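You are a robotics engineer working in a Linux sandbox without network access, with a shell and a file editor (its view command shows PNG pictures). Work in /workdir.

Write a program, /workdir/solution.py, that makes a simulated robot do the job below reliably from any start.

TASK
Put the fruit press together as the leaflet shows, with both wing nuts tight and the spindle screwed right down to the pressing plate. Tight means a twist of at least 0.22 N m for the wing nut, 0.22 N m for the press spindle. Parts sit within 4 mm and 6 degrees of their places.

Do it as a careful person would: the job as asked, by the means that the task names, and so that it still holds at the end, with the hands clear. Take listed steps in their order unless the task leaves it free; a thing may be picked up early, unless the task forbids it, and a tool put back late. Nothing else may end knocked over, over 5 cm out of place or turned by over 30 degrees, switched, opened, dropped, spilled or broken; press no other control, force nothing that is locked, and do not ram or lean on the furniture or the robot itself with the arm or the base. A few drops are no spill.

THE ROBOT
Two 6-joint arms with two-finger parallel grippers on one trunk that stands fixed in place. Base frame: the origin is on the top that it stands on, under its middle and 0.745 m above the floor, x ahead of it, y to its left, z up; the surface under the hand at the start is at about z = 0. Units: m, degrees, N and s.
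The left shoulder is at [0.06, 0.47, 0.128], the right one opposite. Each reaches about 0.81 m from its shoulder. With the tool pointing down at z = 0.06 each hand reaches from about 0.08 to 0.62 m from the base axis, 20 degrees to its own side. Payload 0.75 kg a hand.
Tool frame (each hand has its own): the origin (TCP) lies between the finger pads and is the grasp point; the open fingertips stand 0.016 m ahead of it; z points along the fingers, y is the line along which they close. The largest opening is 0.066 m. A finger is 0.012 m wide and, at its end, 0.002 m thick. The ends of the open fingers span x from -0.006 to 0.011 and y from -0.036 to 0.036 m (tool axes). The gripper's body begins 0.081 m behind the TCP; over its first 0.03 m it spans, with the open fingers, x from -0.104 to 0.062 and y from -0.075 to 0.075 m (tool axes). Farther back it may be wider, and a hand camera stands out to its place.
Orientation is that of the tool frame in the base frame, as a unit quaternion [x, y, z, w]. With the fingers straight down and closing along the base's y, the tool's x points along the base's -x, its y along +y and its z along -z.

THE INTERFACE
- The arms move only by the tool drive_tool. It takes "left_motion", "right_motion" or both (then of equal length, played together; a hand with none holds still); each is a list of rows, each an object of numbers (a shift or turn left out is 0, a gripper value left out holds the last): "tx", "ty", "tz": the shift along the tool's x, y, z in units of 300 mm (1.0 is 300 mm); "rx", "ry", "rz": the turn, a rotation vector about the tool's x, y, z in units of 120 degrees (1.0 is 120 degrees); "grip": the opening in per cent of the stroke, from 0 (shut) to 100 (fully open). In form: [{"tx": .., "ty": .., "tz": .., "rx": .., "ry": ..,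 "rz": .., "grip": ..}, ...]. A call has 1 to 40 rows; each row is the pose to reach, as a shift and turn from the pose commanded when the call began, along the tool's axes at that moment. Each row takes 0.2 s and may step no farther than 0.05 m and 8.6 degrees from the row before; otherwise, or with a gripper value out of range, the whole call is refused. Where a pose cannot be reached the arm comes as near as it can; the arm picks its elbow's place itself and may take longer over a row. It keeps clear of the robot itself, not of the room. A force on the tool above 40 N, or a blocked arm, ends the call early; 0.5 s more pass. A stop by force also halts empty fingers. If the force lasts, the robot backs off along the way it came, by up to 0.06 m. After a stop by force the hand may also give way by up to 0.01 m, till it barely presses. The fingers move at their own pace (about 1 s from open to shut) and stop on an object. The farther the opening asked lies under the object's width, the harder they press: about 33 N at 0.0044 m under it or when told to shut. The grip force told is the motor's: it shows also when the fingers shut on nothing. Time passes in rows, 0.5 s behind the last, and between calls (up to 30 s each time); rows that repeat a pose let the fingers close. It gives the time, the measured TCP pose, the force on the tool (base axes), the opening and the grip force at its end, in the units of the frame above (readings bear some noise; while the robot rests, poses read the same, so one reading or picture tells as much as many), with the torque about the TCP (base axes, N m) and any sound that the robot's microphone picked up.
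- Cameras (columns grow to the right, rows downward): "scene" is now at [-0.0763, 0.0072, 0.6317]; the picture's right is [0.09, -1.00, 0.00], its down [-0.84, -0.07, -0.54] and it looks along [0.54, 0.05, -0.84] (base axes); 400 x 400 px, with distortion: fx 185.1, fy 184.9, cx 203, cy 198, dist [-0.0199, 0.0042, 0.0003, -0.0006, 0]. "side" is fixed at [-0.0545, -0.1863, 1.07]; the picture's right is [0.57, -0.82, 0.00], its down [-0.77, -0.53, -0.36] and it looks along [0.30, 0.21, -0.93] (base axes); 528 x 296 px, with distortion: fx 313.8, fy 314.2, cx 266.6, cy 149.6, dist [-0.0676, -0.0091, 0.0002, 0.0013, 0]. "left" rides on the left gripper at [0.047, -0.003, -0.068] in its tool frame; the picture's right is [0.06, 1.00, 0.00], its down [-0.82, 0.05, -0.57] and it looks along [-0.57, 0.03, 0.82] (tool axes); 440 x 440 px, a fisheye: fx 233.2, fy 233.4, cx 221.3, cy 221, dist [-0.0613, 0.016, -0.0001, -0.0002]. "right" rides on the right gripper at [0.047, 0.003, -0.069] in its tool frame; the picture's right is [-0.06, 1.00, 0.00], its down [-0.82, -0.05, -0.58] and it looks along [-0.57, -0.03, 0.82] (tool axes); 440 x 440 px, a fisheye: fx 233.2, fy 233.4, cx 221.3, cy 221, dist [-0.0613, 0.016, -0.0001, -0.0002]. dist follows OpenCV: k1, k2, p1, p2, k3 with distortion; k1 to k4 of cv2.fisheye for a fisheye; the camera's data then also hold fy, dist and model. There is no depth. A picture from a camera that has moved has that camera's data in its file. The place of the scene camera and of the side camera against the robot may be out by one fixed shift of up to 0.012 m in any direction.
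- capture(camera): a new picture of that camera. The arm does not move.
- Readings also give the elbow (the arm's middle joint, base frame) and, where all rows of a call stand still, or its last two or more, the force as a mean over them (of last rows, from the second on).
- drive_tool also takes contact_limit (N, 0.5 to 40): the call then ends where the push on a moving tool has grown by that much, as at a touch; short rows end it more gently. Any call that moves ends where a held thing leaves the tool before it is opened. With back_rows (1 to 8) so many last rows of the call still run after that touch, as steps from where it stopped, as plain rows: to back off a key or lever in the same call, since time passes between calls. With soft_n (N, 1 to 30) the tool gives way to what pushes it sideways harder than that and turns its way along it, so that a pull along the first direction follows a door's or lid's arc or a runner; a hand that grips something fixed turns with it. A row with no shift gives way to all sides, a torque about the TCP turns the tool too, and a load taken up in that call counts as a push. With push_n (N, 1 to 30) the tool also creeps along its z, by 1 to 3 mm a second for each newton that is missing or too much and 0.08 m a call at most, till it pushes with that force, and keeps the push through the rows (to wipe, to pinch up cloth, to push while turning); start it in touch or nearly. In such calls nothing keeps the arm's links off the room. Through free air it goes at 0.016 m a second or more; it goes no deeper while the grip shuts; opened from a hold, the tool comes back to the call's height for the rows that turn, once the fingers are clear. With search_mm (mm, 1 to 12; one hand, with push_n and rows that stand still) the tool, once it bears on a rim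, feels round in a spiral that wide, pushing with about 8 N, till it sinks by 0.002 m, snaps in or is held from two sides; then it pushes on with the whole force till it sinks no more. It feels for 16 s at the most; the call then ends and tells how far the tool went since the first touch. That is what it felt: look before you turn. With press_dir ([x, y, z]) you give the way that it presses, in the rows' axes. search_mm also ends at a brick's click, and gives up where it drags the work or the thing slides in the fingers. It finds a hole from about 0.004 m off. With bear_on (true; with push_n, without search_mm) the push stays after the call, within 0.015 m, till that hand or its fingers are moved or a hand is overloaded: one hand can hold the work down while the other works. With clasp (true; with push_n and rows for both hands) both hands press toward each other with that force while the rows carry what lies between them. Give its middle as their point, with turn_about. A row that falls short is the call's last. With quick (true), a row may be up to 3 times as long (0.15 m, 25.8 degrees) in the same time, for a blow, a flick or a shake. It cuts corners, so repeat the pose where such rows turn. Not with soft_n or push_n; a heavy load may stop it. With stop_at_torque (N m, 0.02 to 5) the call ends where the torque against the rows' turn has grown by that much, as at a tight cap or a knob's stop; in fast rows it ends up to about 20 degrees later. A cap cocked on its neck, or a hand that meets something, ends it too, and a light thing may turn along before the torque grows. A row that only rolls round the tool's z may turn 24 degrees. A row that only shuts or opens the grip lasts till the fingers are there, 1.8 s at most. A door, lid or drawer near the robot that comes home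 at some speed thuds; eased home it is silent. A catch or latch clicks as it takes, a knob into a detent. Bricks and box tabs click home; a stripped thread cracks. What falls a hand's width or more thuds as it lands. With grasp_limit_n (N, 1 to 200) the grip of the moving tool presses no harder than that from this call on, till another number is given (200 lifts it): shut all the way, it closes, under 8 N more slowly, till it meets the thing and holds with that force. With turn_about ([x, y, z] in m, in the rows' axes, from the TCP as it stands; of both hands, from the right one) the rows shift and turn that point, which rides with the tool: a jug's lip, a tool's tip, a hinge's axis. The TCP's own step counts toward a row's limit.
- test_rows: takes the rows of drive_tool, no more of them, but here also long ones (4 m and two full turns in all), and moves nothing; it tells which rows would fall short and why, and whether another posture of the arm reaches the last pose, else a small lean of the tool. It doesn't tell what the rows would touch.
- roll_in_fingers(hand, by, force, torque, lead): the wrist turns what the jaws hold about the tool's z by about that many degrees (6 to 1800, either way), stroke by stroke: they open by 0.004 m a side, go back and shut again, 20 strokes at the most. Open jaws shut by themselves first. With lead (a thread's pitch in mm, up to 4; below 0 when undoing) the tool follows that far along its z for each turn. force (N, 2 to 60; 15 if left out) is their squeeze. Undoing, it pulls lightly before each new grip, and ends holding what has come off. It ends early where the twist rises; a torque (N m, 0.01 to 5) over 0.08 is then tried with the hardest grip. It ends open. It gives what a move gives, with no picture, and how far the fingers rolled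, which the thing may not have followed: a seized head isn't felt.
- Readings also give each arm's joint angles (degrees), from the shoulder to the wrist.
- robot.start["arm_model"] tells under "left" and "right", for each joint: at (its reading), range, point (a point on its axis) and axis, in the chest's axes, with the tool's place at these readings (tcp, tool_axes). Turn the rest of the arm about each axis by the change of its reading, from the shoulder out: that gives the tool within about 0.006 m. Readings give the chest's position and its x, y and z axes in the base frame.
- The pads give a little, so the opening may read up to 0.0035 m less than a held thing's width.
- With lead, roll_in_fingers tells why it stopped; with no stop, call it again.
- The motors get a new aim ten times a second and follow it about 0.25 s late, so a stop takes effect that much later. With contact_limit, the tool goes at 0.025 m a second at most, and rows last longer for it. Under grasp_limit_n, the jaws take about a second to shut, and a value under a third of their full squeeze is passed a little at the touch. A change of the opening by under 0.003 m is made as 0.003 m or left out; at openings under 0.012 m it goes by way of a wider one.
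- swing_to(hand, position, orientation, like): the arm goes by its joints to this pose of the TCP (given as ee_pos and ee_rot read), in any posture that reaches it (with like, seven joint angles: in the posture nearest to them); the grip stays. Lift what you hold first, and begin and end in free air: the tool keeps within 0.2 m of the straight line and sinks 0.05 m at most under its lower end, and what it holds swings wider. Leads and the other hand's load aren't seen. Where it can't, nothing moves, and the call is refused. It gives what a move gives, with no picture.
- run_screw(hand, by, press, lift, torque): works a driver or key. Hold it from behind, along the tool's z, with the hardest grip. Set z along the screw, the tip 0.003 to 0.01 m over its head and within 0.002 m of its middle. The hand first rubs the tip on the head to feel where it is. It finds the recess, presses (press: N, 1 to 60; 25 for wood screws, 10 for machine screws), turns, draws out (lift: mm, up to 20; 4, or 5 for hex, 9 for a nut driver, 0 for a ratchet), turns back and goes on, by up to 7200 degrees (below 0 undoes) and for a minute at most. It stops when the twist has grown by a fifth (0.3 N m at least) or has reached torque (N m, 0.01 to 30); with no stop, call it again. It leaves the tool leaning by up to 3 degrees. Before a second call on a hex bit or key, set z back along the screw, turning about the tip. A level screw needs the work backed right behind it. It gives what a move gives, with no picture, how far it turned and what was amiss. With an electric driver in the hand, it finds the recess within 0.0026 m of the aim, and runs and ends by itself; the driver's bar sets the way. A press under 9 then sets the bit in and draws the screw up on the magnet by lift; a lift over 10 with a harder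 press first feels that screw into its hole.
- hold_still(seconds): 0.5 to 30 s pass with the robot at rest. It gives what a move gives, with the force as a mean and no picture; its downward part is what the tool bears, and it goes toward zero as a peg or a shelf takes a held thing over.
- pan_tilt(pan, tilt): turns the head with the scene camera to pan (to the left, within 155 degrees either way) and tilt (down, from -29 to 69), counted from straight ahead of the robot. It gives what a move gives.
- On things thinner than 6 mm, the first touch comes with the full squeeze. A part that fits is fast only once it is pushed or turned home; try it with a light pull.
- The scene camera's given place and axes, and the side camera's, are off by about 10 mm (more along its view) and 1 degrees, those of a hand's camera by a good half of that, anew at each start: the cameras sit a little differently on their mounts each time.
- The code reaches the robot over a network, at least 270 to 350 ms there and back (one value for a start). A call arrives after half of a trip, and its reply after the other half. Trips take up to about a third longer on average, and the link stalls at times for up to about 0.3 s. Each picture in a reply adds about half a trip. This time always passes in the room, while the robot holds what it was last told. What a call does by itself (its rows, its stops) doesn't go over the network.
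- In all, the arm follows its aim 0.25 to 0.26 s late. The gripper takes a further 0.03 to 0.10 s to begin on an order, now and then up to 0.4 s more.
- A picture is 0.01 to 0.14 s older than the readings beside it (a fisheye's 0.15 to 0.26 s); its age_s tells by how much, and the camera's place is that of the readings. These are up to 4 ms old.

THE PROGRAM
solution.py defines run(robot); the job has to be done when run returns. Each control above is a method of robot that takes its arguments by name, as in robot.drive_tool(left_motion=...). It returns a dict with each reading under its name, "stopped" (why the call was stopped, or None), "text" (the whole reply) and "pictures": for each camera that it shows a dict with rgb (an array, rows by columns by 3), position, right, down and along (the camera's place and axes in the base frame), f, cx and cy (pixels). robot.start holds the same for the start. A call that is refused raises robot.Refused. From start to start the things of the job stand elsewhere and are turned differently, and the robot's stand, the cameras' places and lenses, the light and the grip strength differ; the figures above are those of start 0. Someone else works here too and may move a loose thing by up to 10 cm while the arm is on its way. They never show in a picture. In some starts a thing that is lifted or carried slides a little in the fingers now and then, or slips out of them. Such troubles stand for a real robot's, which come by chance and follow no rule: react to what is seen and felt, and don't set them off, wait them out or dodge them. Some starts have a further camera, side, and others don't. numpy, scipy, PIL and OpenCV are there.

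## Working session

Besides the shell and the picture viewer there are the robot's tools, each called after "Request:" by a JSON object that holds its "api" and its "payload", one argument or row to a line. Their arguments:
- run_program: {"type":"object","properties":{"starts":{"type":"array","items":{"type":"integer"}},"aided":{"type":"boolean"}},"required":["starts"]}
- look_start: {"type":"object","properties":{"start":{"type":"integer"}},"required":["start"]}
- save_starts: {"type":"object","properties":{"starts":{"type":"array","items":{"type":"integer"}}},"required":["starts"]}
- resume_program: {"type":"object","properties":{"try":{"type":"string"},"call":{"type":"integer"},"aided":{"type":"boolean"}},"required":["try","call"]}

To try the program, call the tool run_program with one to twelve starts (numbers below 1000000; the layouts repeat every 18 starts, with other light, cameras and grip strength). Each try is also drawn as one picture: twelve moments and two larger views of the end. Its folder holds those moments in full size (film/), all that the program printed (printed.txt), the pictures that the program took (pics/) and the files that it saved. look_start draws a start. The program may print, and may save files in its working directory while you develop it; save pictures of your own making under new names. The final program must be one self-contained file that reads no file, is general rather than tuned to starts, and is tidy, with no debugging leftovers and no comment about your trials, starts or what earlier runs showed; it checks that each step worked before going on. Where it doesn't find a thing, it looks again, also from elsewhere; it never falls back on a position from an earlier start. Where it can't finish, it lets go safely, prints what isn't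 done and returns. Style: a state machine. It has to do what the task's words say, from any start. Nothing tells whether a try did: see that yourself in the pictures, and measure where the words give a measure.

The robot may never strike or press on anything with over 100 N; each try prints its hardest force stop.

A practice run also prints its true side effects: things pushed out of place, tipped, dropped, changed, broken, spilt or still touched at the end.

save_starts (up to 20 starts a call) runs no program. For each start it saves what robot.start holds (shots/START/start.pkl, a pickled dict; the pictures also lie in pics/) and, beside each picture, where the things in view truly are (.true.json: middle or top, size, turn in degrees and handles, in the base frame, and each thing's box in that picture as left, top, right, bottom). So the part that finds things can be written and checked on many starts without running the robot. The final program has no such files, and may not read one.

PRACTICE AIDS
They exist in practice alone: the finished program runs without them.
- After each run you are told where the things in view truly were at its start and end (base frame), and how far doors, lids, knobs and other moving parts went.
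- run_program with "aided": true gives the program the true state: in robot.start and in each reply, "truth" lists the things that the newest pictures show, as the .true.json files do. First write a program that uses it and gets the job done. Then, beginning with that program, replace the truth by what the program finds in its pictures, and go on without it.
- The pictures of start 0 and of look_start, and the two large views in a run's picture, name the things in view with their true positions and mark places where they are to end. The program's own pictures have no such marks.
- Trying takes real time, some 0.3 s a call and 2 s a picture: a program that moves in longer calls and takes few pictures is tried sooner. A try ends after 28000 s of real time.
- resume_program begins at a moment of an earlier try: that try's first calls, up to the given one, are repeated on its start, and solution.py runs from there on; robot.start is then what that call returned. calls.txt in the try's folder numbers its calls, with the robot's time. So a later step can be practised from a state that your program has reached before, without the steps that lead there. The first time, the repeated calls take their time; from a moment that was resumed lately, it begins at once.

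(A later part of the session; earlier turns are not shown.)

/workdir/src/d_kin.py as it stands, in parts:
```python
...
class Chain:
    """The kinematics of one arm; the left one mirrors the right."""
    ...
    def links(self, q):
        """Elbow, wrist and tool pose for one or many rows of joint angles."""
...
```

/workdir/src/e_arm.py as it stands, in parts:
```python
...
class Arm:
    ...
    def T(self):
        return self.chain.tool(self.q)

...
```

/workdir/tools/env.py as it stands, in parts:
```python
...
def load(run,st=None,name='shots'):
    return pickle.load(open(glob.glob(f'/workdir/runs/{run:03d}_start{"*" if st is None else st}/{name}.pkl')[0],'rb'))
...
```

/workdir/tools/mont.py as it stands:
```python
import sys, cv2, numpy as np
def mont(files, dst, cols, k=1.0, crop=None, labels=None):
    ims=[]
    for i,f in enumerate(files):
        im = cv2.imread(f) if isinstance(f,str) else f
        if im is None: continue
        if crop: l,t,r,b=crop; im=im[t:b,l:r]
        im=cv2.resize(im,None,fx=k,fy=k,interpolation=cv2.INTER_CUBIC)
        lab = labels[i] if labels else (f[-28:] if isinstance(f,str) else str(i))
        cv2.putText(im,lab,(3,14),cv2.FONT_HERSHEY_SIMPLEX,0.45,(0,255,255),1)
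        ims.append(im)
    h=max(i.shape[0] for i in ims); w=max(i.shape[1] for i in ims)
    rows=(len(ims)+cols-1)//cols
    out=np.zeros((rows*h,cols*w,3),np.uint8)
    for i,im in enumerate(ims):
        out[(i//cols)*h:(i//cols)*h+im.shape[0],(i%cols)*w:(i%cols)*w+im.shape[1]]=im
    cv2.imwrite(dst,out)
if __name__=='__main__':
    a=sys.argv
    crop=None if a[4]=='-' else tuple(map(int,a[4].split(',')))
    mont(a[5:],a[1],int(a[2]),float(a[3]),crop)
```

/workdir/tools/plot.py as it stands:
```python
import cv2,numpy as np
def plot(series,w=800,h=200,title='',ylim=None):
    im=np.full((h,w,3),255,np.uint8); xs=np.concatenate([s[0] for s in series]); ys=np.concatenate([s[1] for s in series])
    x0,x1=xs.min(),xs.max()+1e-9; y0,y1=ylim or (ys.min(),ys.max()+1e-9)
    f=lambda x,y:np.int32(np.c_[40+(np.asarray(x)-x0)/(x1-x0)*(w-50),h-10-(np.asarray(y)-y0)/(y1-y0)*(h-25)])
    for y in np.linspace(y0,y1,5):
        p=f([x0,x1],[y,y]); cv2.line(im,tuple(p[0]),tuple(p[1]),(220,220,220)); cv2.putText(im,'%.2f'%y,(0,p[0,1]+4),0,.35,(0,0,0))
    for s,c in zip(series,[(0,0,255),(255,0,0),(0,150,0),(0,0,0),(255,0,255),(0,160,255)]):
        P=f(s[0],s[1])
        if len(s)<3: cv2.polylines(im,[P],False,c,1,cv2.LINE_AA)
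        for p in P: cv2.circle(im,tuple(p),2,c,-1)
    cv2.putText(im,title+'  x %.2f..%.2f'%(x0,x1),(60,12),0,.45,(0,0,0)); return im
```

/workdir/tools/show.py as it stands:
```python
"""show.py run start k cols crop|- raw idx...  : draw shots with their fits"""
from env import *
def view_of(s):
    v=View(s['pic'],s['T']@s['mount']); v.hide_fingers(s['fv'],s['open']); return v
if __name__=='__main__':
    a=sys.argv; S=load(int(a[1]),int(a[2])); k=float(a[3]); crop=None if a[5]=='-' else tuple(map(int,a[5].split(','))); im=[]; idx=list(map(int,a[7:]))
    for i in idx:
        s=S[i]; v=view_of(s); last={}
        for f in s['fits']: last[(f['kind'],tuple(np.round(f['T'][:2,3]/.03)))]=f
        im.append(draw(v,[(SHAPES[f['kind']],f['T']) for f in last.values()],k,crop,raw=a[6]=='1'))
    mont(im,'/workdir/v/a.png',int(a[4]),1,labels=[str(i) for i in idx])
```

```bash
cd /workdir; sed -n '/^plan/,$p' runs/009_start4/log.txt | grep -v "^left\|^right\|^chest\|^head" | cut -c1-150 | head -32; echo; awk '/RESULT 9 /,/RESULT 10 /' runs/009_start0/log.txt | cut -c1-150;  awk '/RESULT 7 /,/RESULT 6 /' runs/009_start0/log.txt | cut -c1-150; grep -A1 "settle" runs/009_start0/log.txt | grep -B1 "lower aim 10.5 0 " | grep -v "^--" | cut -c1-80
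```

```text
plan stave 6 merit 13.197 12.0 10.56 lean 30.0 [ 53.01  -7.13 128.26  28.48  37.01 -54.8 ] [ 71.49  28.44  75.26 -30.56  69.11  81.14]
plan stave 6 merit 13.34 11.512 12.0 lean 38.0 [ 55.85  -1.2  125.13 -19.42  89.66 153.39] [ 74.25  27.91  79.27 -40.11  67.11  88.87]
  fit 13 stave 0.09 [-0.51 -0.66 -0.  ] [ 0.01 -0.01 -0.6 ]
   settle [ 0.5  -0.01 -0.87]
gripped 0.01 23.3 [-0.46  0.49 -0.57]
  fit 14 stave 0.64 [-1.93  0.42 -0.17] [ 0.11  0.74 -0.16]
  fit 14 base 0.57 [ 0.65 -0.51  0.91] [-0.08 -0.01  0.06]
   settle [0.5  0.25 1.18]
  lower aim 10.5 0 [ 0.76 -1.59 17.46] [-1.7, 0.2, 6.5]
  lower aim 10.5 0.002 [ 2.33 -2.47 17.34] [1.0, -5.5, 3.4]
  lower aim 10.5 0.004 [ 3.68 -2.69 17.12] [1.5, -7.5, 3.9]
RESULT 3 17.121 120.5
plan stave 5 merit 12.068 12.0 8.786 lean 8.0 [ 63.73   9.71 102.06  -3.46  75.49 156.67] [60.   36.83 56.16 -4.09 80.11 30.81]
plan stave 5 merit 12.068 12.0 8.786 lean 8.0 [ 48.31 -14.57 130.46  -5.47  70.27 141.88] [60.   36.83 56.16 -4.09 80.11 30.81]
  fit 15 stave 0.22 [-0.01  0.49 -0.01] [-0.16  0.12  1.2 ]
   settle [ -7.29   7.17 -17.5 ]
   settle [ -9.67   6.23 -16.88]
STOP clock: 132.8
gripped 0.0 17.2 [  2.52  -9.76 -19.98]
Traceback (most recent call last):
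  File "solution.py", line 1169, in run
    try: _run(Counted(robot))
         ~~~~^^^^^^^^^^^^^^^^
  File "solution.py", line 1157, in run
    for k in ks: log('RESULT', k, job.set_stave(arm, rack, k) / MM, arm.reply['clock'])
                                  ~~~~~~~~~~~~~^^^^^^^^^^^^^^
  File "solution.py", line 1083, in set_stave
    self.take(arm, stave, G, 0.011, [1.2, 1, 0.4, 0.5, 0.5, 2])
    ~~~~~~~~~^^^^^^^^^^^^^^^^^^^^^^^^^^^^^^^^^^^^^^^^^^^^^^^^^^
  File "solution.py", line 979, in take
    raise Setback('missed the ' + thing.kind)
<run_path>.Setback: missed the stave

RESULT 9 1.228 335.6
plan stave 5 merit 12.068 12.0 8.786 lean 8.0 [ 34.91 -22.71 137.38   7.53  61.04 -58.32] [59.08 37.31 55.32 -3.93 80.39 29.46]
plan stave 5 merit 12.068 12.0 8.786 lean 8.0 [ 58.23  -0.25 115.04   5.09  58.61 -34.49] [59.08 37.31 55.32 -3.93 80.39 29.46]
  fit 28 stave 0.71 [ 0.28  0.05 -0.04] [-0.08  0.03 -0.5 ]
   settle [-0.44  0.15  0.13]
gripped 0.01 33.0 [ 0.57 -0.88  0.2 ]
  fit 29 stave 0.69 [ 0.41 -0.55 -0.06] [ 0.2   0.66 -0.28]
  fit 29 base 0.58 [0.85 0.27 0.61] [ 0.02 -0.03  0.06]
   settle [0.03 0.04 0.34]
  lower aim 10.5 0 [ 1.15  0.98 16.58] [3.7, 4.9, 8.6]
  lower aim 10.5 0.002 [ 1.96  2.97 16.33] [-4.1, -7.6, 3.9]
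  lower aim 10.5 0.004 [ 1.32  1.75 16.22] [-3.0, -4.4, 4.1]
RESULT 10 16.224 371.6
RESULT 7 3.574 488.2
plan stave 8 merit 12.068 12.0 8.786 lean 8.0 [ 58.23  -0.25 115.04   5.09  58.61 -34.49] [ 67.68  38.6   53.04   3.07  80.97 -22.64]
plan stave 8 merit 12.068 12.0 8.786 lean 8.0 [ 58.23  -0.25 115.04   5.09  58.61 -34.49] [ 67.68  38.6   53.04   3.07  80.97 -22.64]
  fit 36 stave 0.65 [2.27 1.07 0.05] [0.13 0.01 0.46]
   settle [-0.22 -0.81  0.23]
gripped 0.01 32.9 [-0.12 -0.07  1.54]
  fit 37 stave 0.67 [0.26 0.54 0.64] [ 0.38 -0.39 -0.38]
  fit 37 base 0.49 [-0.07 -0.08  0.09] [ 0.01 -0.01  0.12]
   settle [0.31 1.82 4.47]
   settle [0.76 0.43 4.51]
   settle [0.97 1.36 4.28]
  lower aim 10.5 0 [ 0.27  1.78 14.12] [4.5, 9.0, 2.9]
  lower aim 10.5 0.002 [ 2.04  1.78 15.75] [-3.9, -10.3, -3.1]
  lower aim 10.5 0.004 [ 1.1   1.18 16.42] [-3.3, -9.7, -3.2]
RESULT 6 16.419 523.1
   settle [ 0.42 -0.53  1.43]
  lower aim 10.5 0 [ 0.66  0.02 10.81] [1.6, -0.2, 2.4]
   settle [ 1.3  -0.7   2.15]
  lower aim 10.5 0 [ 0.91 -1.   15.02] [5.0, -5.9, 4.2]
   settle [ 0.88 -0.83 -0.02]
  lower aim 10.5 0 [ 0.22 -0.78 13.76] [-0.4, -0.9, 6.7]
   settle [-0.17  0.61 -1.27]
  lower aim 10.5 0 [-0.68 -0.11 11.89] [0.6, -2.8, 1.3]
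   settle [0.74 0.09 0.73]
  lower aim 10.5 0 [ 0.31 -0.71 13.01] [-0.8, -0.2, 1.5]
   settle [-0.36  0.81  0.22]
  lower aim 10.5 0 [-0.36  0.29 13.19] [4.0, -5.6, 1.2]
   settle [0.25 1.17 1.77]
  lower aim 10.5 0 [ 1.78  1.99 17.3 ] [-1.5, -0.2, 5.1]
   settle [0.03 0.04 0.34]
  lower aim 10.5 0 [ 1.15  0.98 16.58] [3.7, 4.9, 8.6]
   settle [-0.35  0.13 -1.5 ]
  lower aim 10.5 0 [ 0.67 -0.    9.99] [4.1, 6.1, 1.2]
   settle [ 1.16 -0.78 -0.57]
  lower aim 10.5 0 [-0.05  0.38 15.08] [3.1, 3.1, 8.2]
   settle [ 0.38  1.64 -0.26]
  lower aim 10.5 0 [-0.46  1.37 18.98] [4.3, 6.6, 8.0]
   settle [0.97 1.36 4.28]
  lower aim 10.5 0 [ 0.27  1.78 14.12] [4.5, 9.0, 2.9]
```

```bash
cd /workdir/tools; python show.py 9 4 1.5 4 60,20,380,300 0 12 13 14 15; sed -n '/calibration/,/^plan/p' ../runs/009_start4/log.txt | cut -c1-250 | head; grep "^rack\|^base" ../runs/009_start4/log.txt; cat > t6.py <<'E'
from env import *
from plot import plot
R=load(9,0,'rec')+load(9,4,'rec'); im=[]
def lever(C,q):
    P=lambda q:(lambda e,w,T:np.stack([e[...,2],w[...,2],T[...,2,3]-w[...,2],T[...,2,0]],-1))(*C.links(q))
    return (P(q+1e-3*np.eye(6))-P(q))/1e-3*57.3
rows=[(h,lever(Chain(h),r1),o[-1]-r1,way,abs(r1-r0),held,len(o)) for h,r0,o,r1,way,F,M,held in R]
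for j in range(6):
    sel=[r for r in rows if r[3][j]!=0 and r[4][j]>.15 and r[5] in(None,'stave')]
    L=np.array([r[1][j] for r in sel]); y=np.array([r[2][j] for r in sel]); w=np.array([r[3][j] for r in sel]); left=np.array([r[0]=='left' for r in sel])
    cols={0:[],1:[0,1,2],2:[1,2],3:[2,3],4:[2,3],5:[3]}[j]; g=L[:,cols]; main=L[:,cols[0] if j!=1 else 1] if cols else 0*y
    A=np.c_[g,left,~left,w,w*abs(main)]; k=np.ones(len(y),bool)
    for _ in range(3): c=np.linalg.lstsq(A[k],y[k],rcond=None)[0]; e=y-A@c; k=abs(e)<3*e[k].std()
    print(j+1,len(y),c,'sd',e[k].std(),'out',(~k).sum())
    x=main if j else np.arange(len(y)); im.append(plot([(x[w>0],y[w>0],'.'),(x[w<0],y[w<0],'.')],530,240,'j%d'%(j+1)))
mont(im,'/workdir/v/b.png',3,1,labels=['']*6)
E
python t6.py
```

```text
calibration [-13.47 -14.73  -2.65   0.73   0.17  -0.23  -0.41   0.14  -3.68   0.13   0.98   0.39  -0.16   0.15   0.1    0.21  -0.     0.34  -1.17   0.91   6.35  -0.07  -0.23   0.64  -0.25   0.09   0.17] [1.27 1.53 6.62 1.85 2.26 1.97 0.88 3.16 1.53 1
  fit 12 rack 0.42 [0.64 2.67 0.06] [ 0.02  0.01 -0.1 ]
  fit 12 rack 0.41 [-0.19  0.07  0.06] [0.02 0.02 0.08]
  fit 12 stave 0.27 [-0.08 -0.14  0.  ] [-0.11 -0.    0.38]
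  fit 12 stave 0.29 [-0.2  -1.07 -0.01] [ 0.36  0.01 -0.05]
  fit 12 stave 0.33 [-0.13  0.41  0.01] [-0.14 -0.05  0.06]
  fit 12 stave 0.27 [-0.21  0.89  0.03] [-0.62  0.01  0.07]
  fit 12 stave 0.22 [-0.44 -0.08  0.  ] [-0.05  0.01 -0.03]
  fit 12 stave 0.27 [-1.47  0.08 -0.01] [ 0.04 -0.24  0.06]
plan stave 6 merit 13.197 12.0 10.56 lean 30.0 [ 53.01  -7.13 128.26  28.48  37.01 -54.8 ] [ 71.49  28.44  75.26 -30.56  69.11  81.14]
base [ 0.33 -0.04  0.  ] 3.0 0.862
rack [0.24 0.26 0.  ] 93.0 0.677
rack [ 0.26 -0.36  0.  ] 114.0 0.533
1 109 [ 0.01 -0.03  0.33  0.  ] sd 0.15092522760332816 out 1
2 160 [ 0.9   1.98  1.04 -0.06 -0.03  0.11  1.14] sd 0.14807898987799975 out 8
3 165 [ 3.53 -0.32  0.56  0.47  0.58 -0.54] sd 0.24921158470229537 out 8
4 131 [3.28 0.   0.   0.03 0.09 0.73] sd 0.12832806067381136 out 1
5 172 [ 1.9  -0.01 -0.   -0.04  0.09  0.63] sd 0.217332349200725 out 2
6 151 [-0.18  0.08 -0.03  0.29  0.21] sd 0.20489683424365085 out 2
```

View /workdir/v/a.png

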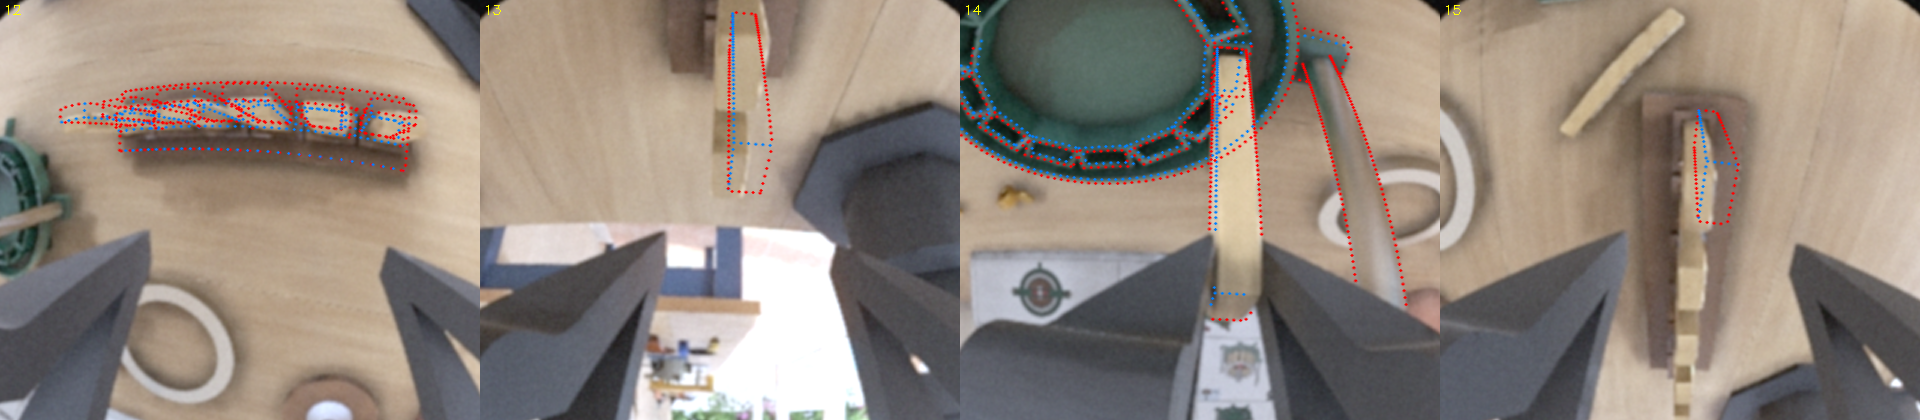

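View /workdir/v/b.png

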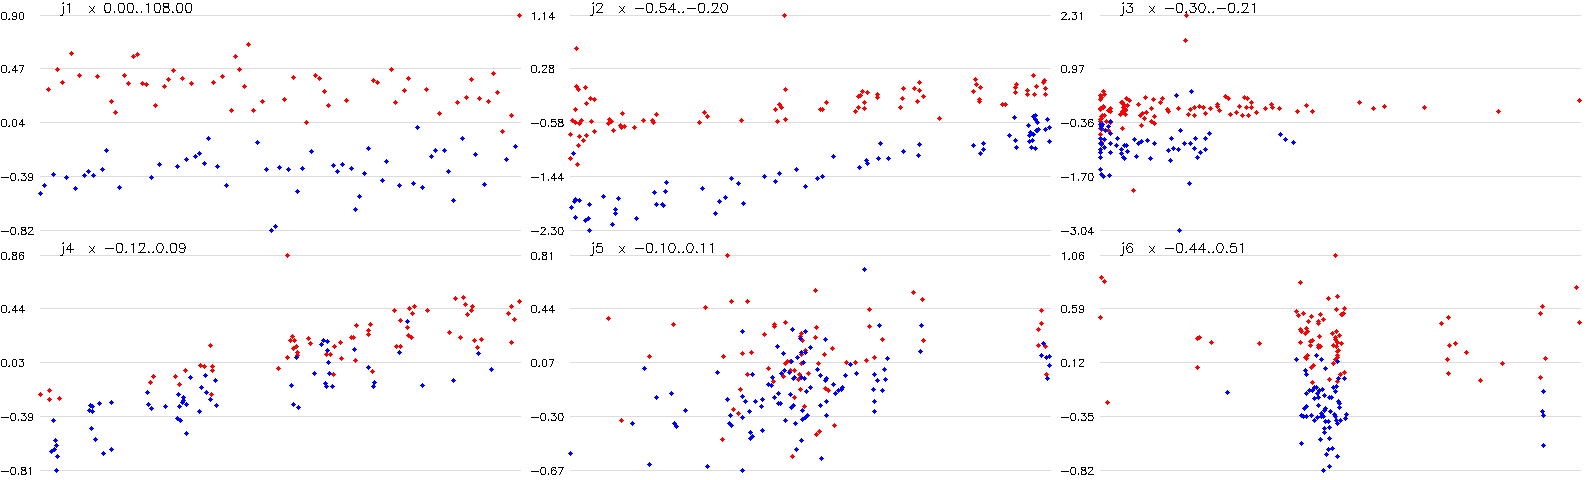

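```bash
cd /workdir; ls -la src dev tools runs; wc -l src/*.py
```

```text
dev:
total 52
drwxr-xr-x  2 agent agent 4096 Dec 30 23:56 .
drwxr-xr-x 10 agent agent 4096 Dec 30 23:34 ..
-rw-r--r--  1 agent agent 1867 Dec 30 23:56 devhead.py
-rw-r--r--  1 agent agent 2265 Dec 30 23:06 e1.py
-rw-r--r--  1 agent agent 2649 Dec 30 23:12 e2.py
-rw-r--r--  1 agent agent 2290 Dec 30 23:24 e3.py
-rw-r--r--  1 agent agent  868 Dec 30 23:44 e4.py
-rw-r--r--  1 agent agent 1171 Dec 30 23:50 e5.py
-rw-r--r--  1 agent agent 1015 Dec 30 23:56 e6.py
-rw-r--r--  1 agent agent 8130 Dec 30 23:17 lib0.py
-rw-r--r--  1 agent agent 7008 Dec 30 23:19 mesh0.py

runs:
total 64
drwxr-xr-x 16 agent agent 4096 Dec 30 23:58 .
drwxr-xr-x 10 agent agent 4096 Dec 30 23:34 ..
drwxr-xr-x  3 agent agent 4096 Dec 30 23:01 002_start1
drwxr-xr-x  4 agent agent 4096 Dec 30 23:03 003_start0
drwxr-xr-x  4 agent agent 4096 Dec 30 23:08 004_start0
drwxr-xr-x  4 agent agent 4096 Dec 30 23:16 005_start0
drwxr-xr-x  4 agent agent 4096 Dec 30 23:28 006_start0
drwxr-xr-x  4 agent agent 4096 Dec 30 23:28 006_start1
drwxr-xr-x  4 agent agent 4096 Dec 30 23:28 006_start2
drwxr-xr-x  4 agent agent 4096 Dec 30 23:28 006_start3
drwxr-xr-x  4 agent agent 4096 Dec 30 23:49 007_start0
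drwxr-xr-x  4 agent agent 4096 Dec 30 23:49 007_start2
drwxr-xr-x  4 agent agent 4096 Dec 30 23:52 008_start0
drwxr-xr-x  4 agent agent 4096 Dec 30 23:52 008_start2
drwxr-xr-x  4 agent agent 4096 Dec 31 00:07 009_start0
drwxr-xr-x  4 agent agent 4096 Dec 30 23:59 009_start4

src:
total 80
drwxr-xr-x  2 agent agent  4096 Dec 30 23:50 .
drwxr-xr-x 10 agent agent  4096 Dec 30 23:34 ..
-rw-r--r--  1 agent agent  5685 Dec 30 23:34 a_geometry.py
-rw-r--r--  1 agent agent  4521 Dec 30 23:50 b_parts.py
-rw-r--r--  1 agent agent 12362 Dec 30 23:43 c_vision.py
-rw-r--r--  1 agent agent  3725 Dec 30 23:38 d_kin.py
-rw-r--r--  1 agent agent  7235 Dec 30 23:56 e_arm.py
-rw-r--r--  1 agent agent  6495 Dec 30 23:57 f_world.py
-rw-r--r--  1 agent agent  2756 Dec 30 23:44 g_survey.py
-rw-r--r--  1 agent agent  7352 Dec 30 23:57 h_hands.py
-rw-r--r--  1 agent agent  6168 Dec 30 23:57 j_job.py

tools:
total 472
drwxr-xr-x  2 agent agent  4096 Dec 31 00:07 .
drwxr-xr-x 10 agent agent  4096 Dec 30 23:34 ..
-rw-r--r--  1 agent agent  4175 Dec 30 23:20 bfit.pkl
-rw-r--r--  1 agent agent  3848 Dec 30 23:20 bfit.py
-rw-r--r--  1 agent agent   675 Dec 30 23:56 build.py
-rw-r--r--  1 agent agent 56644 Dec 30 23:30 cal0.pkl
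-rw-r--r--  1 agent agent 56644 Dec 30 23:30 cal1.pkl
-rw-r--r--  1 agent agent  1985 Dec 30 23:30 cal1.py
-rw-r--r--  1 agent agent 56644 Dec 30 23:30 cal2.pkl
-rw-r--r--  1 agent agent  2499 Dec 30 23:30 cal2.py
-rw-r--r--  1 agent agent 56644 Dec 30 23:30 cal3.pkl
-rw-r--r--  1 agent agent  1916 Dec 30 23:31 cal3.py
-rw-r--r--  1 agent agent  1763 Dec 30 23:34 cal4.py
-rw-r--r--  1 agent agent  1432 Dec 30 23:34 cal4_0.pkl
-rw-r--r--  1 agent agent  1432 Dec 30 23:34 cal4_1.pkl
-rw-r--r--  1 agent agent  1432 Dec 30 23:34 cal4_2.pkl
-rw-r--r--  1 agent agent  1432 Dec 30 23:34 cal4_3.pkl
-rw-r--r--  1 agent agent   723 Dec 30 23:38 cal5.py
-rw-r--r--  1 agent agent 16474 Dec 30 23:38 cal5_0.pkl
-rw-r--r--  1 agent agent 16474 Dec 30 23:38 cal5_1.pkl
-rw-r--r--  1 agent agent 16474 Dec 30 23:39 cal5_2.pkl
-rw-r--r--  1 agent agent 16474 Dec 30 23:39 cal5_3.pkl
-rw-r--r--  1 agent agent  1359 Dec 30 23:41 cal6.py
-rw-r--r--  1 agent agent  1170 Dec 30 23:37 det1.py
-rw-r--r--  1 agent agent   841 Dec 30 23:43 det2.py
-rw-r--r--  1 agent agent   458 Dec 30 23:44 dry.py
-rw-r--r--  1 agent agent  1569 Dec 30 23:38 env.py
-rw-r--r--  1 agent agent  1267 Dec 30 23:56 fake.py
-rw-r--r--  1 agent agent  2340 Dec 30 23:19 fing.pkl
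-rw-r--r--  1 agent agent  2652 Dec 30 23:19 fing.py
-rw-r--r--  1 agent agent  1914 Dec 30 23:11 geo.py
-rw-r--r--  1 agent agent  1479 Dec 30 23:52 ikfit.py
-rw-r--r--  1 agent agent   960 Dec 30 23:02 mont.py
-rw-r--r--  1 agent agent  3298 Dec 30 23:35 parts.py
-rw-r--r--  1 agent agent  1821 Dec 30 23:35 parts2.py
-rw-r--r--  1 agent agent  1306 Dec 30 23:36 parts3.py
-rw-r--r--  1 agent agent   572 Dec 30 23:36 parts4.py
-rw-r--r--  1 agent agent   860 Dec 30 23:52 plot.py
-rw-r--r--  1 agent agent   578 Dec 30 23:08 sh.py
-rw-r--r--  1 agent agent   686 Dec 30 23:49 show.py
-rw-r--r--  1 agent agent  2587 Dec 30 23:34 shp.py
-rw-r--r--  1 agent agent   537 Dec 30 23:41 t1.py
-rw-r--r--  1 agent agent   370 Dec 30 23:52 t2.py
-rw-r--r--  1 agent agent   265 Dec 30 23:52 t3.py
-rw-r--r--  1 agent agent   574 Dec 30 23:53 t4.py
-rw-r--r--  1 agent agent  1049 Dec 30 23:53 t5.py
-rw-r--r--  1 agent agent  1113 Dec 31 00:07 t6.py
-rw-r--r--  1 agent agent  1612 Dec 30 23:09 truecam.py
-rw-r--r--  1 agent agent   257 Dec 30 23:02 up.py
  179 src/a_geometry.py
   74 src/b_parts.py
  225 src/c_vision.py
   77 src/d_kin.py
  143 src/e_arm.py
  120 src/f_world.py
   53 src/g_survey.py
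  134 src/h_hands.py
  110 src/j_job.py
 1115 total
```

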